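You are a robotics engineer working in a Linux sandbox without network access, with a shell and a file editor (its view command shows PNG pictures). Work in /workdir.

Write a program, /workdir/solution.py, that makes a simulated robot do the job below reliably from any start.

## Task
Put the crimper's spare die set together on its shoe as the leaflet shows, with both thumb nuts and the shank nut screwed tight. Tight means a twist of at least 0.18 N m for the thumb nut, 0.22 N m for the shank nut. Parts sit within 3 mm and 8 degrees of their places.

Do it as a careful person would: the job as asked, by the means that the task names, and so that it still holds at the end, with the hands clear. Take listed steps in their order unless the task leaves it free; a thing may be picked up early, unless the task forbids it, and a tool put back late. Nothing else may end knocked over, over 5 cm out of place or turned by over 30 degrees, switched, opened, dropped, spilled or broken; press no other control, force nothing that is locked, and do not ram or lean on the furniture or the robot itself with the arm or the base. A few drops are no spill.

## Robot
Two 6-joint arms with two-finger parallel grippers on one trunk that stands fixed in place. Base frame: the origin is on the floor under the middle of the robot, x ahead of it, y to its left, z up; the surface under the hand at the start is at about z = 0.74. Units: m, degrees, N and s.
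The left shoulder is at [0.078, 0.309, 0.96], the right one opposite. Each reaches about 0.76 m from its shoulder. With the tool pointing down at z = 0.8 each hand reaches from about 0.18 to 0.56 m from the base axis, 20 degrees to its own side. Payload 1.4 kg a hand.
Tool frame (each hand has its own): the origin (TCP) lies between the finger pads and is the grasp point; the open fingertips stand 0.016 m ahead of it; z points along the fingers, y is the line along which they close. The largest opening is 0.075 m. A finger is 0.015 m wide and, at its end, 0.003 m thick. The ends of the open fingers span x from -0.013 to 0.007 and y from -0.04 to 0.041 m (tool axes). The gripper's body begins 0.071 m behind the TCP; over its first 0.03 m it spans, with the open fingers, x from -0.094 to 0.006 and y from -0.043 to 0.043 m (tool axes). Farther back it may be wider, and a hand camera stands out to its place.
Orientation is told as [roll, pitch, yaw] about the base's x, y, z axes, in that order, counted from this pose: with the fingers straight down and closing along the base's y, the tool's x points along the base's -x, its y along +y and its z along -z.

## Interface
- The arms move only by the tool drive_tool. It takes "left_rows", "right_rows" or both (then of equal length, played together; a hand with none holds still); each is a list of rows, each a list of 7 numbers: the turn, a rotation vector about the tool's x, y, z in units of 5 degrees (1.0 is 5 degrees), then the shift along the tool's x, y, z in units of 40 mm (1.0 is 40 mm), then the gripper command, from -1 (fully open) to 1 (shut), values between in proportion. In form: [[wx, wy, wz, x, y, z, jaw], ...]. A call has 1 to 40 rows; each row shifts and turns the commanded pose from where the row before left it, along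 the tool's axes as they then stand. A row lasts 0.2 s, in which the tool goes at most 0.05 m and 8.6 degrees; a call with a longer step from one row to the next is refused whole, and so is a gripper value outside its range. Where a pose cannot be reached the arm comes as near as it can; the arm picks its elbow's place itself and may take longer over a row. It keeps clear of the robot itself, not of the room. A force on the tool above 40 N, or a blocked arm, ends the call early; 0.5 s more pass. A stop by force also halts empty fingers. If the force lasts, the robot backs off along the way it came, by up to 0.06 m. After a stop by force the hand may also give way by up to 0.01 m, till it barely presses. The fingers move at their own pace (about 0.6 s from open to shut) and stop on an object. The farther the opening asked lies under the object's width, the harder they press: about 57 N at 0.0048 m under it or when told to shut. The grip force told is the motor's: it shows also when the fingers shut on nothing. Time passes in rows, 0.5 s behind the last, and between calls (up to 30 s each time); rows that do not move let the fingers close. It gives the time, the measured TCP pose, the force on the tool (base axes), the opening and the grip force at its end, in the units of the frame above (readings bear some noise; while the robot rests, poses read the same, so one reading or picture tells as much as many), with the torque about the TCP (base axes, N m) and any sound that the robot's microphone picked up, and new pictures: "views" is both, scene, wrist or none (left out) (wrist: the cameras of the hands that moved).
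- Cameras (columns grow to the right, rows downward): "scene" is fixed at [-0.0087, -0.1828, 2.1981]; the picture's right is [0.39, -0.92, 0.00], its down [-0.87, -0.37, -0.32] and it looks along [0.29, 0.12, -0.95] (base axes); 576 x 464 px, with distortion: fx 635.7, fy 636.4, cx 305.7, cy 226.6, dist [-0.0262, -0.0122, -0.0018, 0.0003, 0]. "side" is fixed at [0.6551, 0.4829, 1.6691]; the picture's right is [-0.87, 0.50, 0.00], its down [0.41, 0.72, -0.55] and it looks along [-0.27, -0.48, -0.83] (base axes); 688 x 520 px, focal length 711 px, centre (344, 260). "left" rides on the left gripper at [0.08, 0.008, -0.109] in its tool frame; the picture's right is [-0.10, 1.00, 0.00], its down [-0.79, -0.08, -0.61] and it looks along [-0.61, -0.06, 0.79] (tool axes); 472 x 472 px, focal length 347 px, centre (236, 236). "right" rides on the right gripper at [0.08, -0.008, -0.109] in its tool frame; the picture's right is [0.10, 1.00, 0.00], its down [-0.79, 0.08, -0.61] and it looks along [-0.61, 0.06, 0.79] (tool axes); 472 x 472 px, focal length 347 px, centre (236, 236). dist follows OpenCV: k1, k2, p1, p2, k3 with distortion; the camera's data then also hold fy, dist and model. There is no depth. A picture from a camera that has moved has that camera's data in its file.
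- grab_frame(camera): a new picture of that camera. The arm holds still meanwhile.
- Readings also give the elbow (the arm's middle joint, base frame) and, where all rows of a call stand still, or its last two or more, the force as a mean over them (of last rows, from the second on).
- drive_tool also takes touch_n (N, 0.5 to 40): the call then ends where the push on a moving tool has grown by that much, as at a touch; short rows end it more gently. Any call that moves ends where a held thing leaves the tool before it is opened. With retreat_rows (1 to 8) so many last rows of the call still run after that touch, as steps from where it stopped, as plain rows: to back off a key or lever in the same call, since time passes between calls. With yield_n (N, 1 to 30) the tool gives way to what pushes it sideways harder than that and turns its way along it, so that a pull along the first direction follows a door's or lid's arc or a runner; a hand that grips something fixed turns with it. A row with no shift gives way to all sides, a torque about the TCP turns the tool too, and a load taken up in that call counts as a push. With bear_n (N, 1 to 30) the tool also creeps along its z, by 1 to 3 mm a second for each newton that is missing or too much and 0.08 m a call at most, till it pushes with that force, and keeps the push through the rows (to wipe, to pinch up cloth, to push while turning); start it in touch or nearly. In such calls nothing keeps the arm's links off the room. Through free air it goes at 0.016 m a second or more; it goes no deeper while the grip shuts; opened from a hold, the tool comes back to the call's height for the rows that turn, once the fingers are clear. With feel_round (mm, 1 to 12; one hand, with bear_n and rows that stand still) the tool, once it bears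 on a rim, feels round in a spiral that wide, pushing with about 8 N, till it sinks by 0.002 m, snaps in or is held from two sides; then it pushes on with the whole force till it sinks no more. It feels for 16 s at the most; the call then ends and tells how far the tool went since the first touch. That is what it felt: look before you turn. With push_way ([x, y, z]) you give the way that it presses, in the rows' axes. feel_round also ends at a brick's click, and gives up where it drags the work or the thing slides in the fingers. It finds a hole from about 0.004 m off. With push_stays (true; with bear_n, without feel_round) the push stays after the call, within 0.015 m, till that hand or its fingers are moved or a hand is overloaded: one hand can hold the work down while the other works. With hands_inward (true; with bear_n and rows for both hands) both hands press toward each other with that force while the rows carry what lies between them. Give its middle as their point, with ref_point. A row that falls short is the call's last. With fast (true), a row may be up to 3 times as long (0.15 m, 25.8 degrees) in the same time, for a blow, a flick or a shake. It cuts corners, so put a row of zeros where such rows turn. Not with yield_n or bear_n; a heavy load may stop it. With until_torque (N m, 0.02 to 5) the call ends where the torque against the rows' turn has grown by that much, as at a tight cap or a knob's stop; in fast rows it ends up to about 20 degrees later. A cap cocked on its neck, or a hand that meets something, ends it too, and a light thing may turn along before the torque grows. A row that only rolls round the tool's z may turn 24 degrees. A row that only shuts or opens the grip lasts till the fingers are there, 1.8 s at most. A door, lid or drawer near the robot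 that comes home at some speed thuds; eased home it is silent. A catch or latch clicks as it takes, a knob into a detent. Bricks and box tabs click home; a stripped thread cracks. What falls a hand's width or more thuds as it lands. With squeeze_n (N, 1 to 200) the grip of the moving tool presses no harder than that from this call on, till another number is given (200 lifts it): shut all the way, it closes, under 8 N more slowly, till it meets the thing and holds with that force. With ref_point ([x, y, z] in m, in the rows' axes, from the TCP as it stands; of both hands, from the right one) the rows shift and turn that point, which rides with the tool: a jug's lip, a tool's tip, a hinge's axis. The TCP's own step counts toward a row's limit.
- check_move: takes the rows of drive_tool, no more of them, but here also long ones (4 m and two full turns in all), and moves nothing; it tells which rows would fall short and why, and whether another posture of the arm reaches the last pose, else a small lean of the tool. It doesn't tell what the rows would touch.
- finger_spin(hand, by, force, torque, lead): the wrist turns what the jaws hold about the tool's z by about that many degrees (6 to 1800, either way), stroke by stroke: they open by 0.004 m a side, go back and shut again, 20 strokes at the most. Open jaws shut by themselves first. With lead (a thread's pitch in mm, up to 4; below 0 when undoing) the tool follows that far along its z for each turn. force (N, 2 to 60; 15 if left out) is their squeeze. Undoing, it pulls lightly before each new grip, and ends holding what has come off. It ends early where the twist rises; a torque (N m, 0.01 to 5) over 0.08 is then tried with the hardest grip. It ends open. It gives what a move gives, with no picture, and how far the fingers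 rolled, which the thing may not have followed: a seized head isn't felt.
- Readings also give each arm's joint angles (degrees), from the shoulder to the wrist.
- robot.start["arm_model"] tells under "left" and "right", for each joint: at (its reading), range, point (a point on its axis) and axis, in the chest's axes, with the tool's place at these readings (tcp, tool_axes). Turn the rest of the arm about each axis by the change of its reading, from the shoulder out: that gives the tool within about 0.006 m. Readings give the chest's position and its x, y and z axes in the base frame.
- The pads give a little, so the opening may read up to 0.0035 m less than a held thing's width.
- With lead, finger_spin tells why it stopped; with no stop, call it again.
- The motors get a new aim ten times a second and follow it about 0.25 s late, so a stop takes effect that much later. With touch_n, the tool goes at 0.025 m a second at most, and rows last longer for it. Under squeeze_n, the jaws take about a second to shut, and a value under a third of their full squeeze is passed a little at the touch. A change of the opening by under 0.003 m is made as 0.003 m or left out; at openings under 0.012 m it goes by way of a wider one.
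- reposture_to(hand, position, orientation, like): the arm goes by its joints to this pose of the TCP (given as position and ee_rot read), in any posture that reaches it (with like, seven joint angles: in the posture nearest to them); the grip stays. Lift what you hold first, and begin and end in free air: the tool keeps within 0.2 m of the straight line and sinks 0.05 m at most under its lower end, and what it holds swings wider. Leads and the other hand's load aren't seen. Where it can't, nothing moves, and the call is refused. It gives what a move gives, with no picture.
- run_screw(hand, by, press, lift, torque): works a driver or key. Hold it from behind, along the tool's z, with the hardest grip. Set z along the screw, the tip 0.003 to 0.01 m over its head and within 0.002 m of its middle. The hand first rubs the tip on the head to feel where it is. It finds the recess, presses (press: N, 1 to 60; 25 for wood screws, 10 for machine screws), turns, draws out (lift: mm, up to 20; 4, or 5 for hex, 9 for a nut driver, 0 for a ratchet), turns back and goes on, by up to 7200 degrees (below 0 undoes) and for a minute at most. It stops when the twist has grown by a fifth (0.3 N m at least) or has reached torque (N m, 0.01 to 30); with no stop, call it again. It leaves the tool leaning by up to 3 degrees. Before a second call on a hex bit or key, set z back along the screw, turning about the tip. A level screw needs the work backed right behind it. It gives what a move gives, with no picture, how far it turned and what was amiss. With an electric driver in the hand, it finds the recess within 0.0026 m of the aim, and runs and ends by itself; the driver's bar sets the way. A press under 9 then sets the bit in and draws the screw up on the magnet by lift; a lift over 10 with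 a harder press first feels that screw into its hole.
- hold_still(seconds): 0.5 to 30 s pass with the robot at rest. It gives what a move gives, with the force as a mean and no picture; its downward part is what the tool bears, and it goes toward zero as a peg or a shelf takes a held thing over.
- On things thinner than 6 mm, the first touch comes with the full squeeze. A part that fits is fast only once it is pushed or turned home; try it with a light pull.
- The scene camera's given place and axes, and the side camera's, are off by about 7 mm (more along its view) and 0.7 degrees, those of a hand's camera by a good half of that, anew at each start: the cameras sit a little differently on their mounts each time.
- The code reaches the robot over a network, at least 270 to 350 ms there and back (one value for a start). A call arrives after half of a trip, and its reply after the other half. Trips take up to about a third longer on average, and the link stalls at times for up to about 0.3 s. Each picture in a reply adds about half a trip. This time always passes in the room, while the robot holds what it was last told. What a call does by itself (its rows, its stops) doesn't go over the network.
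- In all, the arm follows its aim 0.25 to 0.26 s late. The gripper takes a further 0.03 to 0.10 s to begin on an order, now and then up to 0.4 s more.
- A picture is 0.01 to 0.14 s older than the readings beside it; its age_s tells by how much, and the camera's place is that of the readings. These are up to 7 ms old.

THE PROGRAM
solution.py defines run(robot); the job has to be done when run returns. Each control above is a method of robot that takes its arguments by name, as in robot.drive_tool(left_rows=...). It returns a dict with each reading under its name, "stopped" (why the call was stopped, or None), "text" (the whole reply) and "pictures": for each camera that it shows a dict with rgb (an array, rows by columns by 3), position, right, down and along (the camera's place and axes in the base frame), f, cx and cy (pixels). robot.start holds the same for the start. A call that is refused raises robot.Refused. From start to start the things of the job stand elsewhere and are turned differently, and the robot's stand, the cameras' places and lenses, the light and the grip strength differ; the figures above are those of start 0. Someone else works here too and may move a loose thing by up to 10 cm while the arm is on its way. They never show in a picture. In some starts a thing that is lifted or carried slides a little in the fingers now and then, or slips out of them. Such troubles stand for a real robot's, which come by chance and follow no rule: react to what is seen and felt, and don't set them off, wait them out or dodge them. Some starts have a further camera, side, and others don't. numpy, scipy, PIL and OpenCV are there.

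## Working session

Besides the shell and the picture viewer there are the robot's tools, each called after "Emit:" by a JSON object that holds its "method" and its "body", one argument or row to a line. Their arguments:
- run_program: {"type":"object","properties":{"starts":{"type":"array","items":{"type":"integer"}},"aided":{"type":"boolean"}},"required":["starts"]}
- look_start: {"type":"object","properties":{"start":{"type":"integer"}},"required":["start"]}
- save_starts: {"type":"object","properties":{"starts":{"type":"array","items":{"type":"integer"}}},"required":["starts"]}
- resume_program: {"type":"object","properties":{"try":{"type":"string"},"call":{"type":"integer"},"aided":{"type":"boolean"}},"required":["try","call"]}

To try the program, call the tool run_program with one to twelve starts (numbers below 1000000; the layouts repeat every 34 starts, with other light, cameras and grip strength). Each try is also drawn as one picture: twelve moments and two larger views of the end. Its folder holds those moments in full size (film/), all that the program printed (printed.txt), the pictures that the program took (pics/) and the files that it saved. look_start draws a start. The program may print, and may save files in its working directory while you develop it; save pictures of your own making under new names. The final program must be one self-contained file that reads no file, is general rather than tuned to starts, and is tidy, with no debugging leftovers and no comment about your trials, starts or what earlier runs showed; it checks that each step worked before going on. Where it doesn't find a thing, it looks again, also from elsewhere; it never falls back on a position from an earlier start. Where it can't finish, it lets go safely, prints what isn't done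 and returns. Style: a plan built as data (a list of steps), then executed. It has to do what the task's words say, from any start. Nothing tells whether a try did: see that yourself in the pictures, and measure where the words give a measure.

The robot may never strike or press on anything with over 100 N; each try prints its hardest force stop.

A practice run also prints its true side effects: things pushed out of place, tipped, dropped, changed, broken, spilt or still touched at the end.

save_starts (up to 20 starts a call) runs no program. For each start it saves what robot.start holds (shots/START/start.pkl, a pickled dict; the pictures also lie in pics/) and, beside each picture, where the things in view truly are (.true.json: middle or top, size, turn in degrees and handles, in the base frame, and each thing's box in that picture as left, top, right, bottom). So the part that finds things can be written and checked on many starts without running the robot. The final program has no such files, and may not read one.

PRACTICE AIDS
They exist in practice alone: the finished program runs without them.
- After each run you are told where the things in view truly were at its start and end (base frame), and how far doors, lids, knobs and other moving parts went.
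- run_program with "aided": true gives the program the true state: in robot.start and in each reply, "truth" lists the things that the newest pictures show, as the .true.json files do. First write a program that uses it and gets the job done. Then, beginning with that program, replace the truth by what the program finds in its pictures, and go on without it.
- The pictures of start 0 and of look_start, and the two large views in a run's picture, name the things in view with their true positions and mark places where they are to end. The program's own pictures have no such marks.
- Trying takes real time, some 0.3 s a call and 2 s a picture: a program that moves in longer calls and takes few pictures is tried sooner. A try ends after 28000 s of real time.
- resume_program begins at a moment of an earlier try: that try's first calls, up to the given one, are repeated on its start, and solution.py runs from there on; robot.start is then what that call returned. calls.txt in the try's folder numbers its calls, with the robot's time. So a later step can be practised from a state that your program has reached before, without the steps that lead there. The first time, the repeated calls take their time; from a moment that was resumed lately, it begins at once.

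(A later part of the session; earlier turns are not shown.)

Emit:
{"method": "run_program", "body": {
  "starts": [36,37,41,43,44,45,46,48,49,50,51]
}}

```text
start 36: the program ran to its end; ended at 408 s after 96 calls; force stops 0; side effects: none; picture: runs/025_start36/film.png
truly, at the start (base frame, m): die block middle [0.41, -0.247, 0.751], turned 178.0 degrees; die clamp middle [0.674, 0.091, 0.745], turned 154.0 degrees; guide pillar middle [0.675, 0.269, 0.794], turned -95.0 degrees; die spring middle [0.425, 0.346, 0.762], turned 29.0 degrees; die clamp middle [0.422, -0.44, 0.745], turned -97.0 degrees; guide pillar middle [0.667, 0.18, 0.794], turned -95.0 degrees; die spring middle [0.441, 0.166, 0.762], turned -1.0 degrees; strip stop pin middle [0.562, 0.35, 0.753], turned -54.0 degrees; punch plate middle [0.691, -0.053, 0.75], turned -85.0 degrees; curling punch middle [0.436, 0.059, 0.763], turned 64.0 degrees; thumb nut middle [0.584, -0.316, 0.755], turned 16.0 degrees; thumb nut middle [0.652, -0.182, 0.747], turned -100.0 degrees; shank nut middle [0.554, -0.452, 0.757], turned 35.0 degrees; die parts board middle [0.53, -0.302, 0.744], turned -92.0 degrees; pin holder middle [0.631, 0.228, 0.754], turned -95.0 degrees
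truly, at the end (base frame, m): die block middle [0.41, -0.247, 0.751], turned 178.0 degrees; die clamp middle [0.674, 0.091, 0.745], turned 154.0 degrees; guide pillar middle [0.675, 0.269, 0.794], turned -95.0 degrees; die spring middle [0.425, 0.346, 0.762], turned 29.0 degrees; die clamp middle [0.422, -0.44, 0.745], turned -97.0 degrees; guide pillar middle [0.667, 0.18, 0.794], turned -95.0 degrees; die spring middle [0.441, 0.166, 0.762], turned -1.0 degrees; strip stop pin middle [0.562, 0.35, 0.753], turned -54.0 degrees; punch plate middle [0.691, -0.053, 0.75], turned -85.0 degrees; curling punch middle [0.436, 0.059, 0.763], turned 64.0 degrees; thumb nut middle [0.584, -0.316, 0.755], turned 16.0 degrees; thumb nut middle [0.652, -0.182, 0.747], turned -100.0 degrees; shank nut middle [0.554, -0.452, 0.757], turned 35.0 degrees
calls 96 t 407.0 missing ['carton']

start 37: the program ran to its end; ended at 109 s after 35 calls; force stops 0; side effects: none; picture: runs/025_start37/film.png
truly, at the start (base frame, m): die block middle [0.347, -0.258, 0.751], turned 4.0 degrees; die clamp middle [0.536, -0.144, 0.753], turned -137.0 degrees; guide pillar middle [0.589, 0.287, 0.794], turned -86.0 degrees; die spring middle [0.469, 0.368, 0.762], turned -127.0 degrees; die clamp middle [0.456, -0.209, 0.753], turned 66.0 degrees; guide pillar middle [0.595, 0.198, 0.794], turned -86.0 degrees; die spring middle [0.338, 0.262, 0.762], turned 93.0 degrees; strip stop pin middle [0.396, 0.159, 0.753], turned -113.0 degrees; punch plate middle [0.617, -0.239, 0.764], turned -90.0 degrees; curling punch middle [0.439, 0.086, 0.763], turned 91.0 degrees; thumb nut middle [0.74, -0.257, 0.747], turned 115.0 degrees; thumb nut middle [0.36, -0.041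, 0.747], turned -10.0 degrees; shank nut middle [0.397, -0.356, 0.757], turned -40.0 degrees; pin holder middle [0.552, 0.24, 0.754], turned -86.0 degrees; die parts board middle [0.482, -0.245, 0.744], turned -84.0 degrees
truly, at the end (base frame, m): die block middle [0.347, -0.258, 0.751], turned 4.0 degrees; die clamp middle [0.536, -0.144, 0.753], turned -137.0 degrees; guide pillar middle [0.589, 0.287, 0.794], turned -86.0 degrees; die spring middle [0.469, 0.368, 0.762], turned -127.0 degrees; die clamp middle [0.456, -0.209, 0.753], turned 66.0 degrees; guide pillar middle [0.595, 0.198, 0.794], turned -86.0 degrees; die spring middle [0.338, 0.262, 0.762], turned 93.0 degrees; strip stop pin middle [0.396, 0.159, 0.753], turned -113.0 degrees; punch plate middle [0.617, -0.239, 0.764], turned -90.0 degrees; curling punch middle [0.439, 0.086, 0.763], turned 91.0 degrees; thumb nut middle [0.74, -0.257, 0.747], turned 115.0 degrees; thumb nut middle [0.36, -0.041, 0.747], turned -10.0 degrees; shank nut middle [0.397, -0.356, 0.757], turned -40.0 degrees
calls 35 t 108.6 missing ['rest']

start 41: the program ran to its end; ended at 116 s after 37 calls; force stops 0; side effects: none; picture: runs/025_start41/film.png
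truly, at the start (base frame, m): die block middle [0.299, -0.362, 0.757], turned 107.0 degrees; die clamp middle [0.306, 0.054, 0.745], turned -42.0 degrees; guide pillar middle [0.448, 0.331, 0.794], turned -89.0 degrees; die spring middle [0.239, 0.235, 0.762], turned -80.0 degrees; die clamp middle [0.269, -0.1, 0.745], turned 12.0 degrees; guide pillar middle [0.45, 0.241, 0.794], turned -89.0 degrees; die spring middle [0.336, 0.432, 0.762], turned -126.0 degrees; strip stop pin middle [0.433, 0.19, 0.753], turned -68.0 degrees; punch plate middle [0.606, -0.291, 0.759], turned 3.0 degrees; curling punch middle [0.547, 0.334, 0.763], turned 71.0 degrees; thumb nut middle [0.326, -0.04, 0.747], turned -43.0 degrees; thumb nut middle [0.333, -0.307, 0.755], turned -143.0 degrees; shank nut middle [0.275, -0.22, 0.765], turned -126.0 degrees; pin holder middle [0.409, 0.286, 0.754], turned -89.0 degrees; die parts board middle [0.336, -0.248, 0.744], turned -97.0 degrees; leaflet middle [0.625, 0.065, 0.873], turned -88.0 degrees
truly, at the end (base frame, m): die block middle [0.299, -0.362, 0.757], turned 107.0 degrees; die clamp middle [0.306, 0.054, 0.745], turned -42.0 degrees; guide pillar middle [0.448, 0.331, 0.794], turned -89.0 degrees; die spring middle [0.239, 0.235, 0.762], turned -80.0 degrees; die clamp middle [0.269, -0.1, 0.745], turned 12.0 degrees; guide pillar middle [0.45, 0.241, 0.794], turned -89.0 degrees; die spring middle [0.336, 0.432, 0.762], turned -126.0 degrees; strip stop pin middle [0.433, 0.19, 0.753], turned -68.0 degrees; punch plate middle [0.606, -0.291, 0.759], turned 3.0 degrees; curling punch middle [0.547, 0.334, 0.763], turned 71.0 degrees; thumb nut middle [0.326, -0.04, 0.747], turned -43.0 degrees; thumb nut middle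 [0.333, -0.307, 0.755], turned -143.0 degrees; shank nut middle [0.275, -0.22, 0.765], turned -126.0 degrees
calls 37 t 115.2 missing []

start 43: the program ran to its end; ended at 347 s after 139 calls; force stops 0; side effects: none; picture: runs/025_start43/film.png
truly, at the start (base frame, m): die block middle [0.318, -0.113, 0.751], turned 106.0 degrees; die clamp middle [0.303, -0.376, 0.745], turned -120.0 degrees; guide pillar middle [0.532, 0.278, 0.794], turned -59.0 degrees; die spring middle [0.421, 0.006, 0.762], turned -23.0 degrees; die clamp middle [0.412, -0.183, 0.745], turned -162.0 degrees; guide pillar middle [0.578, 0.2, 0.794], turned -59.0 degrees; die spring middle [0.354, -0.015, 0.762], turned 38.0 degrees; strip stop pin middle [0.317, 0.232, 0.753], turned -139.0 degrees; punch plate middle [0.598, -0.429, 0.758], turned 35.0 degrees; curling punch middle [0.472, 0.095, 0.763], turned -149.0 degrees; thumb nut middle [0.575, -0.08, 0.747], turned 59.0 degrees; thumb nut middle [0.299, -0.481, 0.747], turned 20.0 degrees; shank nut middle [0.445, -0.496, 0.757], turned 7.0 degrees; die parts board middle [0.422, -0.345, 0.744], turned -90.0 degrees; plate rest middle [0.561, -0.366, 0.747], turned -86.0 degrees; pin holder middle [0.521, 0.219, 0.754], turned -59.0 degrees
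truly, at the end (base frame, m): die block middle [0.318, -0.113, 0.751], turned 106.0 degrees; die clamp middle [0.303, -0.376, 0.745], turned -120.0 degrees; guide pillar middle [0.532, 0.278, 0.794], turned -59.0 degrees; die spring middle [0.421, 0.006, 0.762], turned -23.0 degrees; die clamp middle [0.412, -0.183, 0.745], turned -162.0 degrees; guide pillar middle [0.578, 0.2, 0.794], turned -59.0 degrees; die spring middle [0.354, -0.015, 0.762], turned 38.0 degrees; strip stop pin middle [0.317, 0.232, 0.753], turned -139.0 degrees; punch plate middle [0.598, -0.429, 0.758], turned 35.0 degrees; curling punch middle [0.472, 0.095, 0.763], turned -149.0 degrees; thumb nut middle [0.575, -0.08, 0.747], turned 59.0 degrees; thumb nut middle [0.299, -0.481, 0.747], turned 20.0 degrees; shank nut middle [0.445, -0.496, 0.757], turned 7.0 degrees; die parts board middle [0.422, -0.345, 0.744], turned -90.0 degrees
calls 139 t 346.7 missing []

start 44: the program ran to its end; ended at 205 s after 45 calls; force stops 0; side effects: none; picture: runs/025_start44/film.png
truly, at the start (base frame, m): die block middle [0.582, -0.034, 0.751], turned -173.0 degrees; die clamp middle [0.383, -0.139, 0.745], turned 114.0 degrees; guide pillar middle [0.38, 0.259, 0.794], turned -60.0 degrees; die spring middle [0.531, 0.158, 0.762], turned -74.0 degrees; die clamp middle [0.306, -0.303, 0.745], turned -109.0 degrees; guide pillar middle [0.424, 0.18, 0.794], turned -60.0 degrees; die spring middle [0.582, 0.114, 0.762], turned 40.0 degrees; strip stop pin middle [0.608, 0.245, 0.753], turned -154.0 degrees; punch plate middle [0.61, -0.368, 0.757], turned -20.0 degrees; curling punch middle [0.577, 0.037, 0.763], turned 163.0 degrees; thumb nut middle [0.287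, -0.12, 0.747], turned 116.0 degrees; thumb nut middle [0.313, -0.246, 0.747], turned 4.0 degrees; shank nut middle [0.486, -0.22, 0.765], turned 166.0 degrees; die parts board middle [0.429, -0.324, 0.744], turned -90.0 degrees; pin holder middle [0.367, 0.2, 0.754], turned -60.0 degrees; plate rest middle [0.569, -0.27, 0.747], turned -82.0 degrees
truly, at the end (base frame, m): die block middle [0.582, -0.034, 0.751], turned -173.0 degrees; die clamp middle [0.383, -0.139, 0.745], turned 114.0 degrees; guide pillar middle [0.38, 0.259, 0.794], turned -60.0 degrees; die spring middle [0.531, 0.158, 0.762], turned -74.0 degrees; die clamp middle [0.306, -0.303, 0.745], turned -109.0 degrees; guide pillar middle [0.424, 0.18, 0.794], turned -60.0 degrees; die spring middle [0.582, 0.114, 0.762], turned 40.0 degrees; strip stop pin middle [0.608, 0.245, 0.753], turned -154.0 degrees; punch plate middle [0.61, -0.368, 0.757], turned -20.0 degrees; curling punch middle [0.577, 0.037, 0.763], turned 163.0 degrees; thumb nut middle [0.287, -0.12, 0.747], turned 116.0 degrees; thumb nut middle [0.313, -0.246, 0.747], turned 4.0 degrees; shank nut middle [0.486, -0.22, 0.765], turned 166.0 degrees
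calls 45 t 204.4 missing []

start 45: the program ran to its end; ended at 113 s after 33 calls; force stops 0; side effects: none; picture: runs/025_start45/film.png
truly, at the start (base frame, m): die block middle [0.642, 0.077, 0.751], turned 126.0 degrees; die clamp middle [0.499, -0.178, 0.753], turned -57.0 degrees; guide pillar middle [0.435, 0.356, 0.794], turned -54.0 degrees; die spring middle [0.426, 0.164, 0.762], turned -11.0 degrees; die clamp middle [0.362, -0.193, 0.745], turned 36.0 degrees; guide pillar middle [0.487, 0.282, 0.794], turned -54.0 degrees; die spring middle [0.674, 0.379, 0.762], turned -42.0 degrees; strip stop pin middle [0.56, -0.038, 0.753], turned 29.0 degrees; punch plate middle [0.544, -0.324, 0.75], turned -170.0 degrees; curling punch middle [0.369, 0.047, 0.763], turned 133.0 degrees; thumb nut middle [0.442, 0.088, 0.747], turned -92.0 degrees; thumb nut middle [0.391, -0.337, 0.747], turned -138.0 degrees; shank nut middle [0.359, -0.049, 0.757], turned 17.0 degrees; pin holder middle [0.428, 0.296, 0.754], turned -54.0 degrees; die parts board middle [0.491, -0.177, 0.744], turned -93.0 degrees
truly, at the end (base frame, m): die block middle [0.642, 0.077, 0.751], turned 126.0 degrees; die clamp middle [0.499, -0.178, 0.753], turned -57.0 degrees; guide pillar middle [0.435, 0.356, 0.794], turned -54.0 degrees; die spring middle [0.426, 0.164, 0.762], turned -11.0 degrees; die clamp middle [0.362, -0.193, 0.745], turned 36.0 degrees; guide pillar middle [0.487, 0.282, 0.794], turned -54.0 degrees; die spring middle [0.674, 0.379, 0.762], turned -42.0 degrees; strip stop pin middle [0.56, -0.038, 0.753], turned 29.0 degrees; punch plate middle [0.544, -0.324, 0.75], turned -170.0 degrees; curling punch middle [0.369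, 0.047, 0.763], turned 133.0 degrees; thumb nut middle [0.442, 0.088, 0.747], turned -92.0 degrees; thumb nut middle [0.391, -0.337, 0.747], turned -138.0 degrees; shank nut middle [0.359, -0.049, 0.757], turned 17.0 degrees
calls 33 t 112.0 missing []

start 46: the program ran to its end; ended at 610 s after 145 calls; force stops 0; side effects: none; picture: runs/025_start46/film.png
truly, at the start (base frame, m): die block middle [0.586, -0.236, 0.759], turned -152.0 degrees; die clamp middle [0.47, 0.105, 0.745], turned 167.0 degrees; guide pillar middle [0.67, 0.346, 0.794], turned -94.0 degrees; die spring middle [0.395, 0.156, 0.762], turned 149.0 degrees; die clamp middle [0.393, -0.235, 0.745], turned 101.0 degrees; guide pillar middle [0.663, 0.256, 0.794], turned -94.0 degrees; die spring middle [0.518, 0.344, 0.762], turned -132.0 degrees; strip stop pin middle [0.509, 0.15, 0.753], turned 122.0 degrees; punch plate middle [0.671, -0.082, 0.759], turned -109.0 degrees; curling punch middle [0.447, 0.01, 0.763], turned 177.0 degrees; thumb nut middle [0.473, 0.05, 0.747], turned -26.0 degrees; thumb nut middle [0.404, -0.159, 0.747], turned -86.0 degrees; shank nut middle [0.499, -0.103, 0.765], turned 78.0 degrees; die parts board middle [0.518, -0.177, 0.744], turned -95.0 degrees; pin holder middle [0.626, 0.304, 0.754], turned -94.0 degrees; plate rest middle [0.667, -0.195, 0.747], turned -90.0 degrees
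truly, at the end (base frame, m): die block middle [0.586, -0.236, 0.759], turned -152.0 degrees; die clamp middle [0.47, 0.105, 0.745], turned 167.0 degrees; guide pillar middle [0.67, 0.346, 0.794], turned -94.0 degrees; die spring middle [0.395, 0.156, 0.762], turned 149.0 degrees; die clamp middle [0.393, -0.235, 0.745], turned 101.0 degrees; guide pillar middle [0.663, 0.256, 0.794], turned -94.0 degrees; die spring middle [0.518, 0.344, 0.762], turned -132.0 degrees; strip stop pin middle [0.509, 0.15, 0.753], turned 122.0 degrees; punch plate middle [0.671, -0.082, 0.759], turned -109.0 degrees; curling punch middle [0.447, 0.01, 0.763], turned 177.0 degrees; thumb nut middle [0.473, 0.05, 0.747], turned -26.0 degrees; thumb nut middle [0.404, -0.159, 0.747], turned -86.0 degrees; shank nut middle [0.499, -0.103, 0.765], turned 78.0 degrees
calls 145 t 609.5 missing ['leaflet']

start 48: the program ran to its end; ended at 231 s after 52 calls; force stops 0; side effects: none; picture: runs/025_start48/film.png
truly, at the start (base frame, m): die block middle [0.314, -0.082, 0.751], turned -131.0 degrees; die clamp middle [0.532, 0.155, 0.745], turned 59.0 degrees; guide pillar middle [0.492, 0.325, 0.794], turned -90.0 degrees; die spring middle [0.766, 0.34, 0.762], turned 121.0 degrees; die clamp middle [0.351, -0.006, 0.745], turned 13.0 degrees; guide pillar middle [0.492, 0.235, 0.794], turned -90.0 degrees; die spring middle [0.576, 0.254, 0.762], turned -95.0 degrees; strip stop pin middle [0.366, 0.318, 0.753], turned 159.0 degrees; punch plate middle [0.644, -0.351, 0.76], turned 4.0 degrees; curling punch middle [0.303, 0.003, 0.763], turned -126.0 degrees; thumb nut middle [0.57, 0.053, 0.747], turned 130.0 degrees; thumb nut middle [0.38, -0.396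, 0.747], turned -133.0 degrees; shank nut middle [0.589, -0.114, 0.757], turned 168.0 degrees; die parts board middle [0.422, -0.245, 0.744], turned -90.0 degrees; pin holder middle [0.452, 0.28, 0.754], turned -90.0 degrees; plate rest middle [0.564, -0.312, 0.747], turned -70.0 degrees
truly, at the end (base frame, m): die block middle [0.314, -0.082, 0.751], turned -131.0 degrees; die clamp middle [0.532, 0.155, 0.745], turned 59.0 degrees; guide pillar middle [0.492, 0.325, 0.794], turned -90.0 degrees; die spring middle [0.766, 0.34, 0.762], turned 121.0 degrees; die clamp middle [0.351, -0.006, 0.745], turned 13.0 degrees; guide pillar middle [0.492, 0.235, 0.794], turned -90.0 degrees; die spring middle [0.576, 0.254, 0.762], turned -95.0 degrees; strip stop pin middle [0.366, 0.318, 0.753], turned 159.0 degrees; punch plate middle [0.644, -0.351, 0.76], turned 4.0 degrees; curling punch middle [0.303, 0.003, 0.763], turned -126.0 degrees; thumb nut middle [0.57, 0.053, 0.747], turned 130.0 degrees; thumb nut middle [0.38, -0.396, 0.747], turned -133.0 degrees; shank nut middle [0.589, -0.114, 0.757], turned 168.0 degrees
calls 52 t 230.1 missing []

start 49: the program ran to its end; ended at 279 s after 57 calls; force stops 0; side effects: none; picture: runs/025_start49/film.png
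truly, at the start (base frame, m): die block middle [0.48, -0.264, 0.759], turned 83.0 degrees; die clamp middle [0.431, 0.063, 0.745], turned 135.0 degrees; guide pillar middle [0.612, 0.377, 0.794], turned -60.0 degrees; die spring middle [0.678, 0.056, 0.762], turned 23.0 degrees; die clamp middle [0.711, -0.318, 0.745], turned -159.0 degrees; guide pillar middle [0.657, 0.299, 0.794], turned -60.0 degrees; die spring middle [0.393, 0.292, 0.762], turned -43.0 degrees; strip stop pin middle [0.414, 0.171, 0.753], turned 103.0 degrees; punch plate middle [0.498, -0.058, 0.756], turned -177.0 degrees; curling punch middle [0.48, 0.279, 0.763], turned 123.0 degrees; thumb nut middle [0.449, -0.159, 0.755], turned -4.0 degrees; thumb nut middle [0.395, -0.226, 0.747], turned -97.0 degrees; shank nut middle [0.412, -0.306, 0.757], turned -122.0 degrees; die parts board middle [0.522, -0.195, 0.744], turned -90.0 degrees; pin holder middle [0.6, 0.318, 0.754], turned -60.0 degrees
truly, at the end (base frame, m): die block middle [0.48, -0.264, 0.759], turned 83.0 degrees; die clamp middle [0.431, 0.063, 0.745], turned 135.0 degrees; guide pillar middle [0.612, 0.377, 0.794], turned -60.0 degrees; die spring middle [0.678, 0.056, 0.762], turned 23.0 degrees; die clamp middle [0.711, -0.318, 0.745], turned -159.0 degrees; guide pillar middle [0.657, 0.299, 0.794], turned -60.0 degrees; die spring middle [0.393, 0.292, 0.762], turned -43.0 degrees; strip stop pin middle [0.414, 0.171, 0.753], turned 103.0 degrees; punch plate middle [0.498, -0.058, 0.756], turned -177.0 degrees; curling punch middle [0.48, 0.279, 0.763], turned 123.0 degrees; thumb nut middle [0.449, -0.159, 0.755], turned -4.0 degrees; thumb nut middle [0.395, -0.226, 0.747], turned -97.0 degrees; shank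 nut middle [0.412, -0.306, 0.757], turned -122.0 degrees
calls 57 t 278.3 missing []

start 50: the program ran to its end; ended at 137 s after 37 calls; force stops 0; side effects: none; picture: runs/025_start50/film.png
truly, at the start (base frame, m): die block middle [0.285, -0.239, 0.751], turned -23.0 degrees; die clamp middle [0.311, -0.014, 0.745], turned -71.0 degrees; guide pillar middle [0.496, 0.254, 0.794], turned -92.0 degrees; die spring middle [0.345, 0.167, 0.762], turned 59.0 degrees; die clamp middle [0.332, -0.138, 0.745], turned -70.0 degrees; guide pillar middle [0.493, 0.164, 0.794], turned -92.0 degrees; die spring middle [0.519, 0.357, 0.762], turned 14.0 degrees; strip stop pin middle [0.549, 0.277, 0.753], turned 47.0 degrees; punch plate middle [0.568, -0.244, 0.764], turned -72.0 degrees; curling punch middle [0.42, 0.352, 0.763], turned -123.0 degrees; thumb nut middle [0.569, 0.059, 0.747], turned -67.0 degrees; thumb nut middle [0.466, -0.209, 0.755], turned -77.0 degrees; shank nut middle [0.326, -0.435, 0.757], turned 160.0 degrees; pin holder middle [0.455, 0.21, 0.754], turned -92.0 degrees; die parts board middle [0.405, -0.292, 0.744], turned -88.0 degrees; plate rest middle [0.581, -0.287, 0.747], turned -81.0 degrees
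truly, at the end (base frame, m): die block middle [0.285, -0.239, 0.751], turned -23.0 degrees; die clamp middle [0.311, -0.014, 0.745], turned -71.0 degrees; guide pillar middle [0.496, 0.254, 0.794], turned -92.0 degrees; die spring middle [0.345, 0.167, 0.762], turned 59.0 degrees; die clamp middle [0.332, -0.138, 0.745], turned -70.0 degrees; guide pillar middle [0.493, 0.164, 0.794], turned -92.0 degrees; die spring middle [0.519, 0.357, 0.762], turned 14.0 degrees; strip stop pin middle [0.549, 0.277, 0.753], turned 47.0 degrees; punch plate middle [0.568, -0.244, 0.764], turned -72.0 degrees; curling punch middle [0.42, 0.352, 0.763], turned -123.0 degrees; thumb nut middle [0.569, 0.059, 0.747], turned -67.0 degrees; thumb nut middle [0.466, -0.209, 0.755], turned -77.0 degrees; shank nut middle [0.326, -0.435, 0.757], turned 160.0 degrees
calls 37 t 136.1 missing ['rest']

start 51: the program ran to its end; ended at 112 s after 37 calls; force stops 0; side effects: none; picture: runs/025_start51/film.png
truly, at the start (base frame, m): die block middle [0.457, -0.112, 0.756], turned 59.0 degrees; die clamp middle [0.269, -0.245, 0.753], turned -164.0 degrees; guide pillar middle [0.346, 0.288, 0.794], turned -88.0 degrees; die spring middle [0.515, 0.15, 0.762], turned -80.0 degrees; die clamp middle [0.668, -0.3, 0.745], turned -12.0 degrees; guide pillar middle [0.349, 0.198, 0.794], turned -88.0 degrees; die spring middle [0.452, 0.337, 0.762], turned 61.0 degrees; strip stop pin middle [0.241, 0.089, 0.753], turned 7.0 degrees; punch plate middle [0.52, -0.36, 0.75], turned -178.0 degrees; curling punch middle [0.409, 0.408, 0.763], turned 34.0 degrees; thumb nut middle [0.274, -0.07, 0.747], turned -164.0 degrees; thumb nut middle [0.429, -0.427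, 0.747], turned 9.0 degrees; shank nut middle [0.327, 0.025, 0.757], turned 5.0 degrees; pin holder middle [0.308, 0.241, 0.754], turned -88.0 degrees; die parts board middle [0.329, -0.233, 0.744], turned -81.0 degrees; plate rest middle [0.517, -0.245, 0.747], turned -90.0 degrees
truly, at the end (base frame, m): die block middle [0.457, -0.112, 0.756], turned 59.0 degrees; die clamp middle [0.269, -0.245, 0.753], turned -164.0 degrees; guide pillar middle [0.346, 0.288, 0.794], turned -88.0 degrees; die spring middle [0.515, 0.15, 0.762], turned -80.0 degrees; die clamp middle [0.668, -0.3, 0.745], turned -12.0 degrees; guide pillar middle [0.349, 0.198, 0.794], turned -88.0 degrees; die spring middle [0.452, 0.337, 0.762], turned 61.0 degrees; strip stop pin middle [0.241, 0.089, 0.753], turned 7.0 degrees; punch plate middle [0.52, -0.36, 0.75], turned -178.0 degrees; curling punch middle [0.409, 0.408, 0.763], turned 34.0 degrees; thumb nut middle [0.274, -0.07, 0.747], turned -164.0 degrees; thumb nut middle [0.429, -0.427, 0.747], turned 9.0 degrees; shank nut middle [0.327, 0.025, 0.757], turned 5.0 degrees; pin holder middle [0.308, 0.241, 0.754], turned -88.0 degrees
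calls 37 t 111.0 missing []
```

Emit:
{"method": "run_program", "body": {
  "starts": [52,53,54,57,58,59,60,62,64,66]
}}

```text
start 52: the program ran to its end; ended at 970 s after 384 calls; force stops 0; side effects: none; picture: runs/026_start52/film.png
truly, at the start (base frame, m): die block middle [0.279, -0.167, 0.756], turned 130.0 degrees; die clamp middle [0.303, -0.234, 0.753], turned -124.0 degrees; guide pillar middle [0.455, 0.339, 0.794], turned -107.0 degrees; die spring middle [0.537, 0.145, 0.762], turned -158.0 degrees; die clamp middle [0.532, -0.131, 0.745], turned -95.0 degrees; guide pillar middle [0.429, 0.253, 0.794], turned -107.0 degrees; die spring middle [0.537, -0.008, 0.762], turned -10.0 degrees; strip stop pin middle [0.598, 0.334, 0.753], turned 68.0 degrees; punch plate middle [0.604, -0.283, 0.754], turned 171.0 degrees; curling punch middle [0.287, 0.131, 0.763], turned 166.0 degrees; thumb nut middle [0.311, 0.009, 0.747], turned 110.0 degrees; thumb nut middle [0.293, -0.105, 0.747], turned 167.0 degrees; shank nut middle [0.236, -0.268, 0.757], turned -41.0 degrees; die parts board middle [0.369, -0.25, 0.744], turned -93.0 degrees; pin holder middle [0.404, 0.307, 0.754], turned -107.0 degrees; plate rest middle [0.538, -0.283, 0.747], turned -96.0 degrees
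truly, at the end (base frame, m): die block middle [0.279, -0.167, 0.756], turned 130.0 degrees; die clamp middle [0.303, -0.234, 0.753], turned -124.0 degrees; guide pillar middle [0.455, 0.339, 0.794], turned -107.0 degrees; die spring middle [0.537, 0.145, 0.762], turned -158.0 degrees; die clamp middle [0.532, -0.131, 0.745], turned -95.0 degrees; guide pillar middle [0.429, 0.253, 0.794], turned -107.0 degrees; die spring middle [0.537, -0.008, 0.762], turned -10.0 degrees; strip stop pin middle [0.598, 0.334, 0.753], turned 68.0 degrees; punch plate middle [0.604, -0.283, 0.754], turned 171.0 degrees; curling punch middle [0.287, 0.131, 0.763], turned 166.0 degrees; thumb nut middle [0.311, 0.009, 0.747], turned 110.0 degrees; thumb nut middle [0.293, -0.105, 0.747], turned 167.0 degrees; shank nut middle [0.236, -0.268, 0.757], turned -41.0 degrees
calls 384 t 969.0 missing []

start 53: the program ran to its end; ended at 99 s after 35 calls; force stops 0; side effects: none; picture: runs/026_start53/film.png
truly, at the start (base frame, m): die block middle [0.239, -0.137, 0.751], turned 97.0 degrees; die clamp middle [0.286, 0.056, 0.745], turned -54.0 degrees; guide pillar middle [0.424, 0.316, 0.794], turned -94.0 degrees; die spring middle [0.494, 0.209, 0.762], turned 44.0 degrees; die clamp middle [0.283, -0.316, 0.75], turned 29.0 degrees; guide pillar middle [0.418, 0.226, 0.794], turned -94.0 degrees; die spring middle [0.597, 0.397, 0.762], turned 67.0 degrees; strip stop pin middle [0.333, 0.054, 0.753], turned -161.0 degrees; punch plate middle [0.569, -0.273, 0.76], turned 19.0 degrees; curling punch middle [0.516, 0.31, 0.763], turned -86.0 degrees; thumb nut middle [0.324, 0.145, 0.747], turned -49.0 degrees; thumb nut middle [0.323, -0.023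, 0.747], turned 174.0 degrees; shank nut middle [0.269, -0.043, 0.757], turned -17.0 degrees; pin holder middle [0.381, 0.274, 0.754], turned -94.0 degrees; die parts board middle [0.372, -0.245, 0.744], turned -90.0 degrees; plate rest middle [0.526, -0.256, 0.747], turned -88.0 degrees
truly, at the end (base frame, m): die block middle [0.239, -0.137, 0.751], turned 97.0 degrees; die clamp middle [0.286, 0.056, 0.745], turned -54.0 degrees; guide pillar middle [0.424, 0.316, 0.794], turned -94.0 degrees; die spring middle [0.494, 0.209, 0.762], turned 44.0 degrees; die clamp middle [0.283, -0.316, 0.75], turned 29.0 degrees; guide pillar middle [0.418, 0.226, 0.794], turned -94.0 degrees; die spring middle [0.597, 0.397, 0.762], turned 67.0 degrees; strip stop pin middle [0.333, 0.054, 0.753], turned -161.0 degrees; punch plate middle [0.569, -0.273, 0.76], turned 19.0 degrees; curling punch middle [0.516, 0.31, 0.763], turned -86.0 degrees; thumb nut middle [0.324, 0.145, 0.747], turned -49.0 degrees; thumb nut middle [0.323, -0.023, 0.747], turned 174.0 degrees; shank nut middle [0.269, -0.043, 0.757], turned -17.0 degrees
calls 35 t 98.3 missing []

start 54: the program ran to its end; ended at 130 s after 43 calls; force stops 0; side effects: none; picture: runs/026_start54/film.png
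truly, at the start (base frame, m): die block middle [0.349, -0.338, 0.751], turned -64.0 degrees; die clamp middle [0.404, -0.059, 0.745], turned 108.0 degrees; guide pillar middle [0.57, 0.239, 0.794], turned -108.0 degrees; die spring middle [0.378, 0.287, 0.762], turned 6.0 degrees; die clamp middle [0.445, -0.204, 0.753], turned 122.0 degrees; guide pillar middle [0.542, 0.154, 0.794], turned -108.0 degrees; die spring middle [0.71, 0.246, 0.762], turned 96.0 degrees; strip stop pin middle [0.428, 0.0, 0.753], turned -88.0 degrees; punch plate middle [0.617, -0.316, 0.764], turned -80.0 degrees; curling punch middle [0.37, 0.119, 0.763], turned -1.0 degrees; thumb nut middle [0.62, -0.023, 0.747], turned -74.0 degrees; thumb nut middle [0.362, -0.144, 0.747], turned -53.0 degrees; shank nut middle [0.404, -0.424, 0.757], turned 57.0 degrees; die parts board middle [0.469, -0.306, 0.744], turned -93.0 degrees; pin holder middle [0.518, 0.209, 0.754], turned -108.0 degrees; plate rest middle [0.631, -0.331, 0.747], turned -69.0 degrees
truly, at the end (base frame, m): die block middle [0.349, -0.338, 0.751], turned -64.0 degrees; die clamp middle [0.404, -0.059, 0.745], turned 108.0 degrees; guide pillar middle [0.57, 0.239, 0.794], turned -108.0 degrees; die spring middle [0.378, 0.287, 0.762], turned 6.0 degrees; die clamp middle [0.445, -0.204, 0.753], turned 122.0 degrees; guide pillar middle [0.542, 0.154, 0.794], turned -108.0 degrees; die spring middle [0.71, 0.246, 0.762], turned 96.0 degrees; strip stop pin middle [0.428, 0.0, 0.753], turned -88.0 degrees; punch plate middle [0.617, -0.316, 0.764], turned -80.0 degrees; curling punch middle [0.37, 0.119, 0.763], turned -1.0 degrees; thumb nut middle [0.62, -0.023, 0.747], turned -74.0 degrees; thumb nut middle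 [0.362, -0.144, 0.747], turned -53.0 degrees; shank nut middle [0.404, -0.424, 0.757], turned 57.0 degrees
calls 43 t 128.9 missing ['rest']

start 57: the program ran to its end; ended at 96 s after 31 calls; force stops 0; side effects: none; picture: runs/026_start57/film.png
truly, at the start (base frame, m): die block middle [0.461, -0.388, 0.751], turned -23.0 degrees; die clamp middle [0.552, -0.415, 0.745], turned 154.0 degrees; guide pillar middle [0.387, 0.326, 0.794], turned -74.0 degrees; die spring middle [0.383, 0.131, 0.762], turned -47.0 degrees; die clamp middle [0.299, -0.142, 0.745], turned 33.0 degrees; guide pillar middle [0.412, 0.24, 0.794], turned -74.0 degrees; die spring middle [0.511, 0.355, 0.762], turned -47.0 degrees; strip stop pin middle [0.506, 0.139, 0.753], turned 50.0 degrees; punch plate middle [0.339, -0.374, 0.755], turned -72.0 degrees; curling punch middle [0.527, 0.255, 0.763], turned -49.0 degrees; thumb nut middle [0.346, 0.045, 0.747], turned -61.0 degrees; thumb nut middle [0.359, -0.04, 0.747], turned 51.0 degrees; shank nut middle [0.366, -0.175, 0.765], turned 54.0 degrees; die parts board middle [0.422, -0.245, 0.744], turned -90.0 degrees; pin holder middle [0.361, 0.272, 0.754], turned -74.0 degrees; plate rest middle [0.567, -0.245, 0.747], turned -90.0 degrees
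truly, at the end (base frame, m): die block middle [0.461, -0.388, 0.751], turned -23.0 degrees; die clamp middle [0.552, -0.415, 0.745], turned 154.0 degrees; guide pillar middle [0.387, 0.326, 0.794], turned -74.0 degrees; die spring middle [0.383, 0.131, 0.762], turned -47.0 degrees; die clamp middle [0.299, -0.142, 0.745], turned 33.0 degrees; guide pillar middle [0.412, 0.24, 0.794], turned -74.0 degrees; die spring middle [0.511, 0.355, 0.762], turned -47.0 degrees; strip stop pin middle [0.506, 0.139, 0.753], turned 50.0 degrees; punch plate middle [0.339, -0.374, 0.755], turned -72.0 degrees; curling punch middle [0.527, 0.255, 0.763], turned -49.0 degrees; thumb nut middle [0.346, 0.045, 0.747], turned -61.0 degrees; thumb nut middle [0.359, -0.04, 0.747], turned 51.0 degrees; shank nut middle [0.366, -0.175, 0.765], turned 54.0 degrees; pin holder middle [0.361, 0.272, 0.754], turned -74.0 degrees
calls 31 t 95.0 missing []

start 58: the program ran to its end; ended at 111 s after 41 calls; force stops 0; side effects: none; picture: runs/026_start58/film.png
truly, at the start (base frame, m): die block middle [0.45, -0.444, 0.759], turned 92.0 degrees; die clamp middle [0.37, -0.158, 0.745], turned 76.0 degrees; guide pillar middle [0.409, 0.195, 0.794], turned -99.0 degrees; die spring middle [0.629, 0.268, 0.762], turned -150.0 degrees; die clamp middle [0.352, -0.543, 0.745], turned 40.0 degrees; guide pillar middle [0.395, 0.106, 0.794], turned -99.0 degrees; die spring middle [0.328, -0.004, 0.762], turned 98.0 degrees; strip stop pin middle [0.328, -0.131, 0.753], turned 104.0 degrees; punch plate middle [0.621, -0.41, 0.762], turned -28.0 degrees; curling punch middle [0.526, 0.202, 0.763], turned 17.0 degrees; thumb nut middle [0.574, -0.166, 0.747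], turned 138.0 degrees; thumb nut middle [0.321, -0.072, 0.747], turned -30.0 degrees; shank nut middle [0.303, -0.331, 0.757], turned -157.0 degrees; die parts board middle [0.422, -0.345, 0.744], turned -90.0 degrees; plate rest middle [0.577, -0.36, 0.747], turned -93.0 degrees; pin holder middle [0.362, 0.157, 0.754], turned -99.0 degrees
truly, at the end (base frame, m): die block middle [0.45, -0.444, 0.759], turned 92.0 degrees; die clamp middle [0.37, -0.158, 0.745], turned 76.0 degrees; guide pillar middle [0.409, 0.195, 0.794], turned -99.0 degrees; die spring middle [0.629, 0.268, 0.762], turned -150.0 degrees; die clamp middle [0.352, -0.543, 0.745], turned 40.0 degrees; guide pillar middle [0.395, 0.106, 0.794], turned -99.0 degrees; die spring middle [0.328, -0.004, 0.762], turned 98.0 degrees; strip stop pin middle [0.328, -0.131, 0.753], turned 104.0 degrees; punch plate middle [0.621, -0.41, 0.762], turned -28.0 degrees; curling punch middle [0.526, 0.202, 0.763], turned 17.0 degrees; thumb nut middle [0.574, -0.166, 0.747], turned 138.0 degrees; thumb nut middle [0.321, -0.072, 0.747], turned -30.0 degrees; shank nut middle [0.303, -0.331, 0.757], turned -157.0 degrees; die parts board middle [0.422, -0.345, 0.744], turned -90.0 degrees
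calls 41 t 110.5 missing []

start 59: the program ran to its end; ended at 226 s after 57 calls; force stops 0; side effects: none; picture: runs/026_start59/film.png
truly, at the start (base frame, m): die block middle [0.443, -0.228, 0.759], turned 46.0 degrees; die clamp middle [0.71, -0.247, 0.745], turned -157.0 degrees; guide pillar middle [0.502, 0.344, 0.794], turned -93.0 degrees; die spring middle [0.35, 0.285, 0.762], turned -138.0 degrees; die clamp middle [0.552, -0.439, 0.745], turned -117.0 degrees; guide pillar middle [0.497, 0.255, 0.794], turned -93.0 degrees; die spring middle [0.429, -0.077, 0.762], turned -11.0 degrees; strip stop pin middle [0.662, 0.022, 0.753], turned 40.0 degrees; punch plate middle [0.572, -0.262, 0.764], turned -96.0 degrees; curling punch middle [0.602, 0.347, 0.763], turned 141.0 degrees; thumb nut middle [0.608, 0.081, 0.747], turned -22.0 degrees; thumb nut middle [0.615, -0.108, 0.747], turned 76.0 degrees; shank nut middle [0.502, -0.323, 0.765], turned -84.0 degrees; pin holder middle [0.46, 0.302, 0.754], turned -93.0 degrees; die parts board middle [0.462, -0.242, 0.744], turned -79.0 degrees
truly, at the end (base frame, m): die block middle [0.443, -0.228, 0.759], turned 46.0 degrees; die clamp middle [0.71, -0.247, 0.745], turned -157.0 degrees; guide pillar middle [0.502, 0.344, 0.794], turned -93.0 degrees; die spring middle [0.35, 0.285, 0.762], turned -138.0 degrees; die clamp middle [0.552, -0.439, 0.745], turned -117.0 degrees; guide pillar middle [0.497, 0.255, 0.794], turned -93.0 degrees; die spring middle [0.429, -0.077, 0.762], turned -11.0 degrees; strip stop pin middle [0.662, 0.022, 0.753], turned 40.0 degrees; punch plate middle [0.572, -0.262, 0.764], turned -96.0 degrees; curling punch middle [0.602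, 0.347, 0.763], turned 141.0 degrees; thumb nut middle [0.608, 0.081, 0.747], turned -22.0 degrees; thumb nut middle [0.615, -0.108, 0.747], turned 76.0 degrees; shank nut middle [0.502, -0.323, 0.765], turned -84.0 degrees
calls 57 t 225.1 missing []

start 60: the program ran to its end; ended at 125 s after 39 calls; force stops 0; side effects: none; picture: runs/026_start60/film.png
truly, at the start (base frame, m): die block middle [0.404, 0.042, 0.751], turned 94.0 degrees; die clamp middle [0.596, 0.271, 0.745], turned 135.0 degrees; guide pillar middle [0.464, 0.409, 0.794], turned -63.0 degrees; die spring middle [0.403, 0.495, 0.762], turned 57.0 degrees; die clamp middle [0.706, -0.191, 0.745], turned 54.0 degrees; guide pillar middle [0.505, 0.328, 0.794], turned -63.0 degrees; die spring middle [0.646, 0.124, 0.762], turned 104.0 degrees; strip stop pin middle [0.573, 0.49, 0.753], turned -120.0 degrees; punch plate middle [0.565, -0.008, 0.757], turned -153.0 degrees; curling punch middle [0.417, 0.146, 0.763], turned 62.0 degrees; thumb nut middle [0.361, -0.167, 0.747], turned 131.0 degrees; thumb nut middle [0.356, -0.265, 0.747], turned -42.0 degrees; shank nut middle [0.596, 0.121, 0.757], turned 91.0 degrees; pin holder middle [0.449, 0.351, 0.754], turned -63.0 degrees; die parts board middle [0.497, -0.129, 0.744], turned -84.0 degrees; plate rest middle [0.617, -0.145, 0.747], turned -90.0 degrees
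truly, at the end (base frame, m): die block middle [0.404, 0.042, 0.751], turned 94.0 degrees; die clamp middle [0.596, 0.271, 0.745], turned 135.0 degrees; guide pillar middle [0.464, 0.409, 0.794], turned -63.0 degrees; die spring middle [0.403, 0.495, 0.762], turned 57.0 degrees; die clamp middle [0.706, -0.191, 0.745], turned 54.0 degrees; guide pillar middle [0.505, 0.328, 0.794], turned -63.0 degrees; die spring middle [0.646, 0.124, 0.762], turned 104.0 degrees; strip stop pin middle [0.573, 0.49, 0.753], turned -120.0 degrees; punch plate middle [0.565, -0.008, 0.757], turned -153.0 degrees; curling punch middle [0.417, 0.146, 0.763], turned 62.0 degrees; thumb nut middle [0.361, -0.167, 0.747], turned 131.0 degrees; thumb nut middle [0.356, -0.265, 0.747], turned -42.0 degrees; shank nut middle [0.596, 0.121, 0.757], turned 91.0 degrees
calls 39 t 124.6 missing ['carton']

start 62: the program ran to its end; ended at 123 s after 39 calls; force stops 0; side effects: none; picture: runs/026_start62/film.png
truly, at the start (base frame, m): die block middle [0.249, -0.316, 0.751], turned -73.0 degrees; die clamp middle [0.538, -0.289, 0.745], turned 57.0 degrees; guide pillar middle [0.521, 0.388, 0.794], turned -86.0 degrees; die spring middle [0.531, 0.068, 0.762], turned -175.0 degrees; die clamp middle [0.438, -0.193, 0.753], turned 18.0 degrees; guide pillar middle [0.528, 0.298, 0.794], turned -86.0 degrees; die spring middle [0.262, 0.285, 0.762], turned -31.0 degrees; strip stop pin middle [0.364, -0.01, 0.753], turned -7.0 degrees; punch plate middle [0.537, -0.066, 0.759], turned -92.0 degrees; curling punch middle [0.551, 0.221, 0.763], turned 7.0 degrees; thumb nut middle [0.313, -0.05, 0.747], turned -77.0 degrees; thumb nut middle [0.339, -0.207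, 0.755], turned -10.0 degrees; shank nut middle [0.279, 0.005, 0.757], turned -3.0 degrees; die parts board middle [0.372, -0.195, 0.744], turned -90.0 degrees; pin holder middle [0.485, 0.34, 0.754], turned -86.0 degrees; plate rest middle [0.528, -0.169, 0.747], turned -97.0 degrees
truly, at the end (base frame, m): die block middle [0.249, -0.316, 0.751], turned -73.0 degrees; die clamp middle [0.538, -0.289, 0.745], turned 57.0 degrees; guide pillar middle [0.521, 0.388, 0.794], turned -86.0 degrees; die spring middle [0.531, 0.068, 0.762], turned -175.0 degrees; die clamp middle [0.438, -0.193, 0.753], turned 18.0 degrees; guide pillar middle [0.528, 0.298, 0.794], turned -86.0 degrees; die spring middle [0.262, 0.285, 0.762], turned -31.0 degrees; strip stop pin middle [0.364, -0.01, 0.753], turned -7.0 degrees; punch plate middle [0.537, -0.066, 0.759], turned -92.0 degrees; curling punch middle [0.551, 0.221, 0.763], turned 7.0 degrees; thumb nut middle [0.313, -0.05, 0.747], turned -77.0 degrees; thumb nut middle [0.339, -0.207, 0.755], turned -10.0 degrees; shank nut middle [0.279, 0.005, 0.757], turned -3.0 degrees
calls 39 t 122.6 missing ['carton']

start 64: the program ran to its end; ended at 129 s after 41 calls; force stops 0; side effects: none; picture: runs/026_start64/film.png
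truly, at the start (base frame, m): die block middle [0.427, 0.012, 0.751], turned -163.0 degrees; die clamp middle [0.726, -0.226, 0.745], turned 14.0 degrees; guide pillar middle [0.437, 0.29, 0.794], turned -86.0 degrees; die spring middle [0.52, 0.173, 0.762], turned -73.0 degrees; die clamp middle [0.481, -0.358, 0.752], turned 84.0 degrees; guide pillar middle [0.443, 0.2, 0.794], turned -86.0 degrees; die spring middle [0.487, 0.377, 0.762], turned -28.0 degrees; strip stop pin middle [0.631, 0.365, 0.753], turned 26.0 degrees; punch plate middle [0.605, -0.22, 0.764], turned 88.0 degrees; curling punch middle [0.335, 0.036, 0.763], turned -53.0 degrees; thumb nut middle [0.348, -0.239, 0.747], turned -145.0 degrees; thumb nut middle [0.516, -0.204, 0.755], turned 88.0 degrees; shank nut middle [0.547, -0.124, 0.756], turned -57.0 degrees; die parts board middle [0.471, -0.249, 0.744], turned -93.0 degrees; pin holder middle [0.4, 0.243, 0.754], turned -86.0 degrees; plate rest middle [0.623, -0.264, 0.747], turned -84.0 degrees
truly, at the end (base frame, m): die block middle [0.427, 0.012, 0.751], turned -163.0 degrees; die clamp middle [0.726, -0.226, 0.745], turned 14.0 degrees; guide pillar middle [0.437, 0.29, 0.794], turned -86.0 degrees; die spring middle [0.52, 0.173, 0.762], turned -73.0 degrees; die clamp middle [0.481, -0.358, 0.752], turned 84.0 degrees; guide pillar middle [0.443, 0.2, 0.794], turned -86.0 degrees; die spring middle [0.487, 0.377, 0.762], turned -28.0 degrees; strip stop pin middle [0.631, 0.365, 0.753], turned 26.0 degrees; punch plate middle [0.605, -0.22, 0.764], turned 88.0 degrees; curling punch middle [0.335, 0.036, 0.763], turned -53.0 degrees; thumb nut middle [0.348, -0.239, 0.747], turned -145.0 degrees; thumb nut middle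 [0.516, -0.204, 0.755], turned 88.0 degrees; shank nut middle [0.547, -0.124, 0.756], turned -57.0 degrees
calls 41 t 128.5 missing ['carton']

start 66: the program ran to its end; ended at 105 s after 35 calls; force stops 0; side effects: none; picture: runs/026_start66/film.png
truly, at the start (base frame, m): die block middle [0.268, -0.415, 0.756], turned 94.0 degrees; die clamp middle [0.292, -0.127, 0.745], turned 72.0 degrees; guide pillar middle [0.361, 0.285, 0.794], turned -94.0 degrees; die spring middle [0.533, 0.157, 0.762], turned -11.0 degrees; die clamp middle [0.636, -0.274, 0.745], turned -169.0 degrees; guide pillar middle [0.354, 0.195, 0.794], turned -94.0 degrees; die spring middle [0.579, 0.365, 0.762], turned -26.0 degrees; strip stop pin middle [0.398, 0.349, 0.753], turned -25.0 degrees; punch plate middle [0.509, -0.236, 0.764], turned 88.0 degrees; curling punch middle [0.281, -0.058, 0.763], turned -10.0 degrees; thumb nut middle [0.338, -0.019, 0.747], turned 172.0 degrees; thumb nut middle [0.242, -0.261, 0.747], turned 38.0 degrees; shank nut middle [0.493, -0.416, 0.757], turned -179.0 degrees; pin holder middle [0.317, 0.243, 0.754], turned -94.0 degrees; die parts board middle [0.358, -0.305, 0.744], turned -90.0 degrees; plate rest middle [0.534, -0.26, 0.747], turned -90.0 degrees
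truly, at the end (base frame, m): die block middle [0.268, -0.415, 0.756], turned 94.0 degrees; die clamp middle [0.292, -0.127, 0.745], turned 72.0 degrees; guide pillar middle [0.361, 0.285, 0.794], turned -94.0 degrees; die spring middle [0.533, 0.157, 0.762], turned -11.0 degrees; die clamp middle [0.636, -0.274, 0.745], turned -169.0 degrees; guide pillar middle [0.354, 0.195, 0.794], turned -94.0 degrees; die spring middle [0.579, 0.365, 0.762], turned -26.0 degrees; strip stop pin middle [0.398, 0.349, 0.753], turned -25.0 degrees; punch plate middle [0.509, -0.236, 0.764], turned 88.0 degrees; curling punch middle [0.281, -0.058, 0.763], turned -10.0 degrees; thumb nut middle [0.338, -0.019, 0.747], turned 172.0 degrees; thumb nut middle [0.242, -0.261, 0.747], turned 38.0 degrees; shank nut middle [0.493, -0.416, 0.757], turned -179.0 degrees; die parts board middle [0.358, -0.305, 0.744], turned -90.0 degrees; pin holder middle [0.317, 0.243, 0.754], turned -94.0 degrees
calls 35 t 104.5 missing []
```

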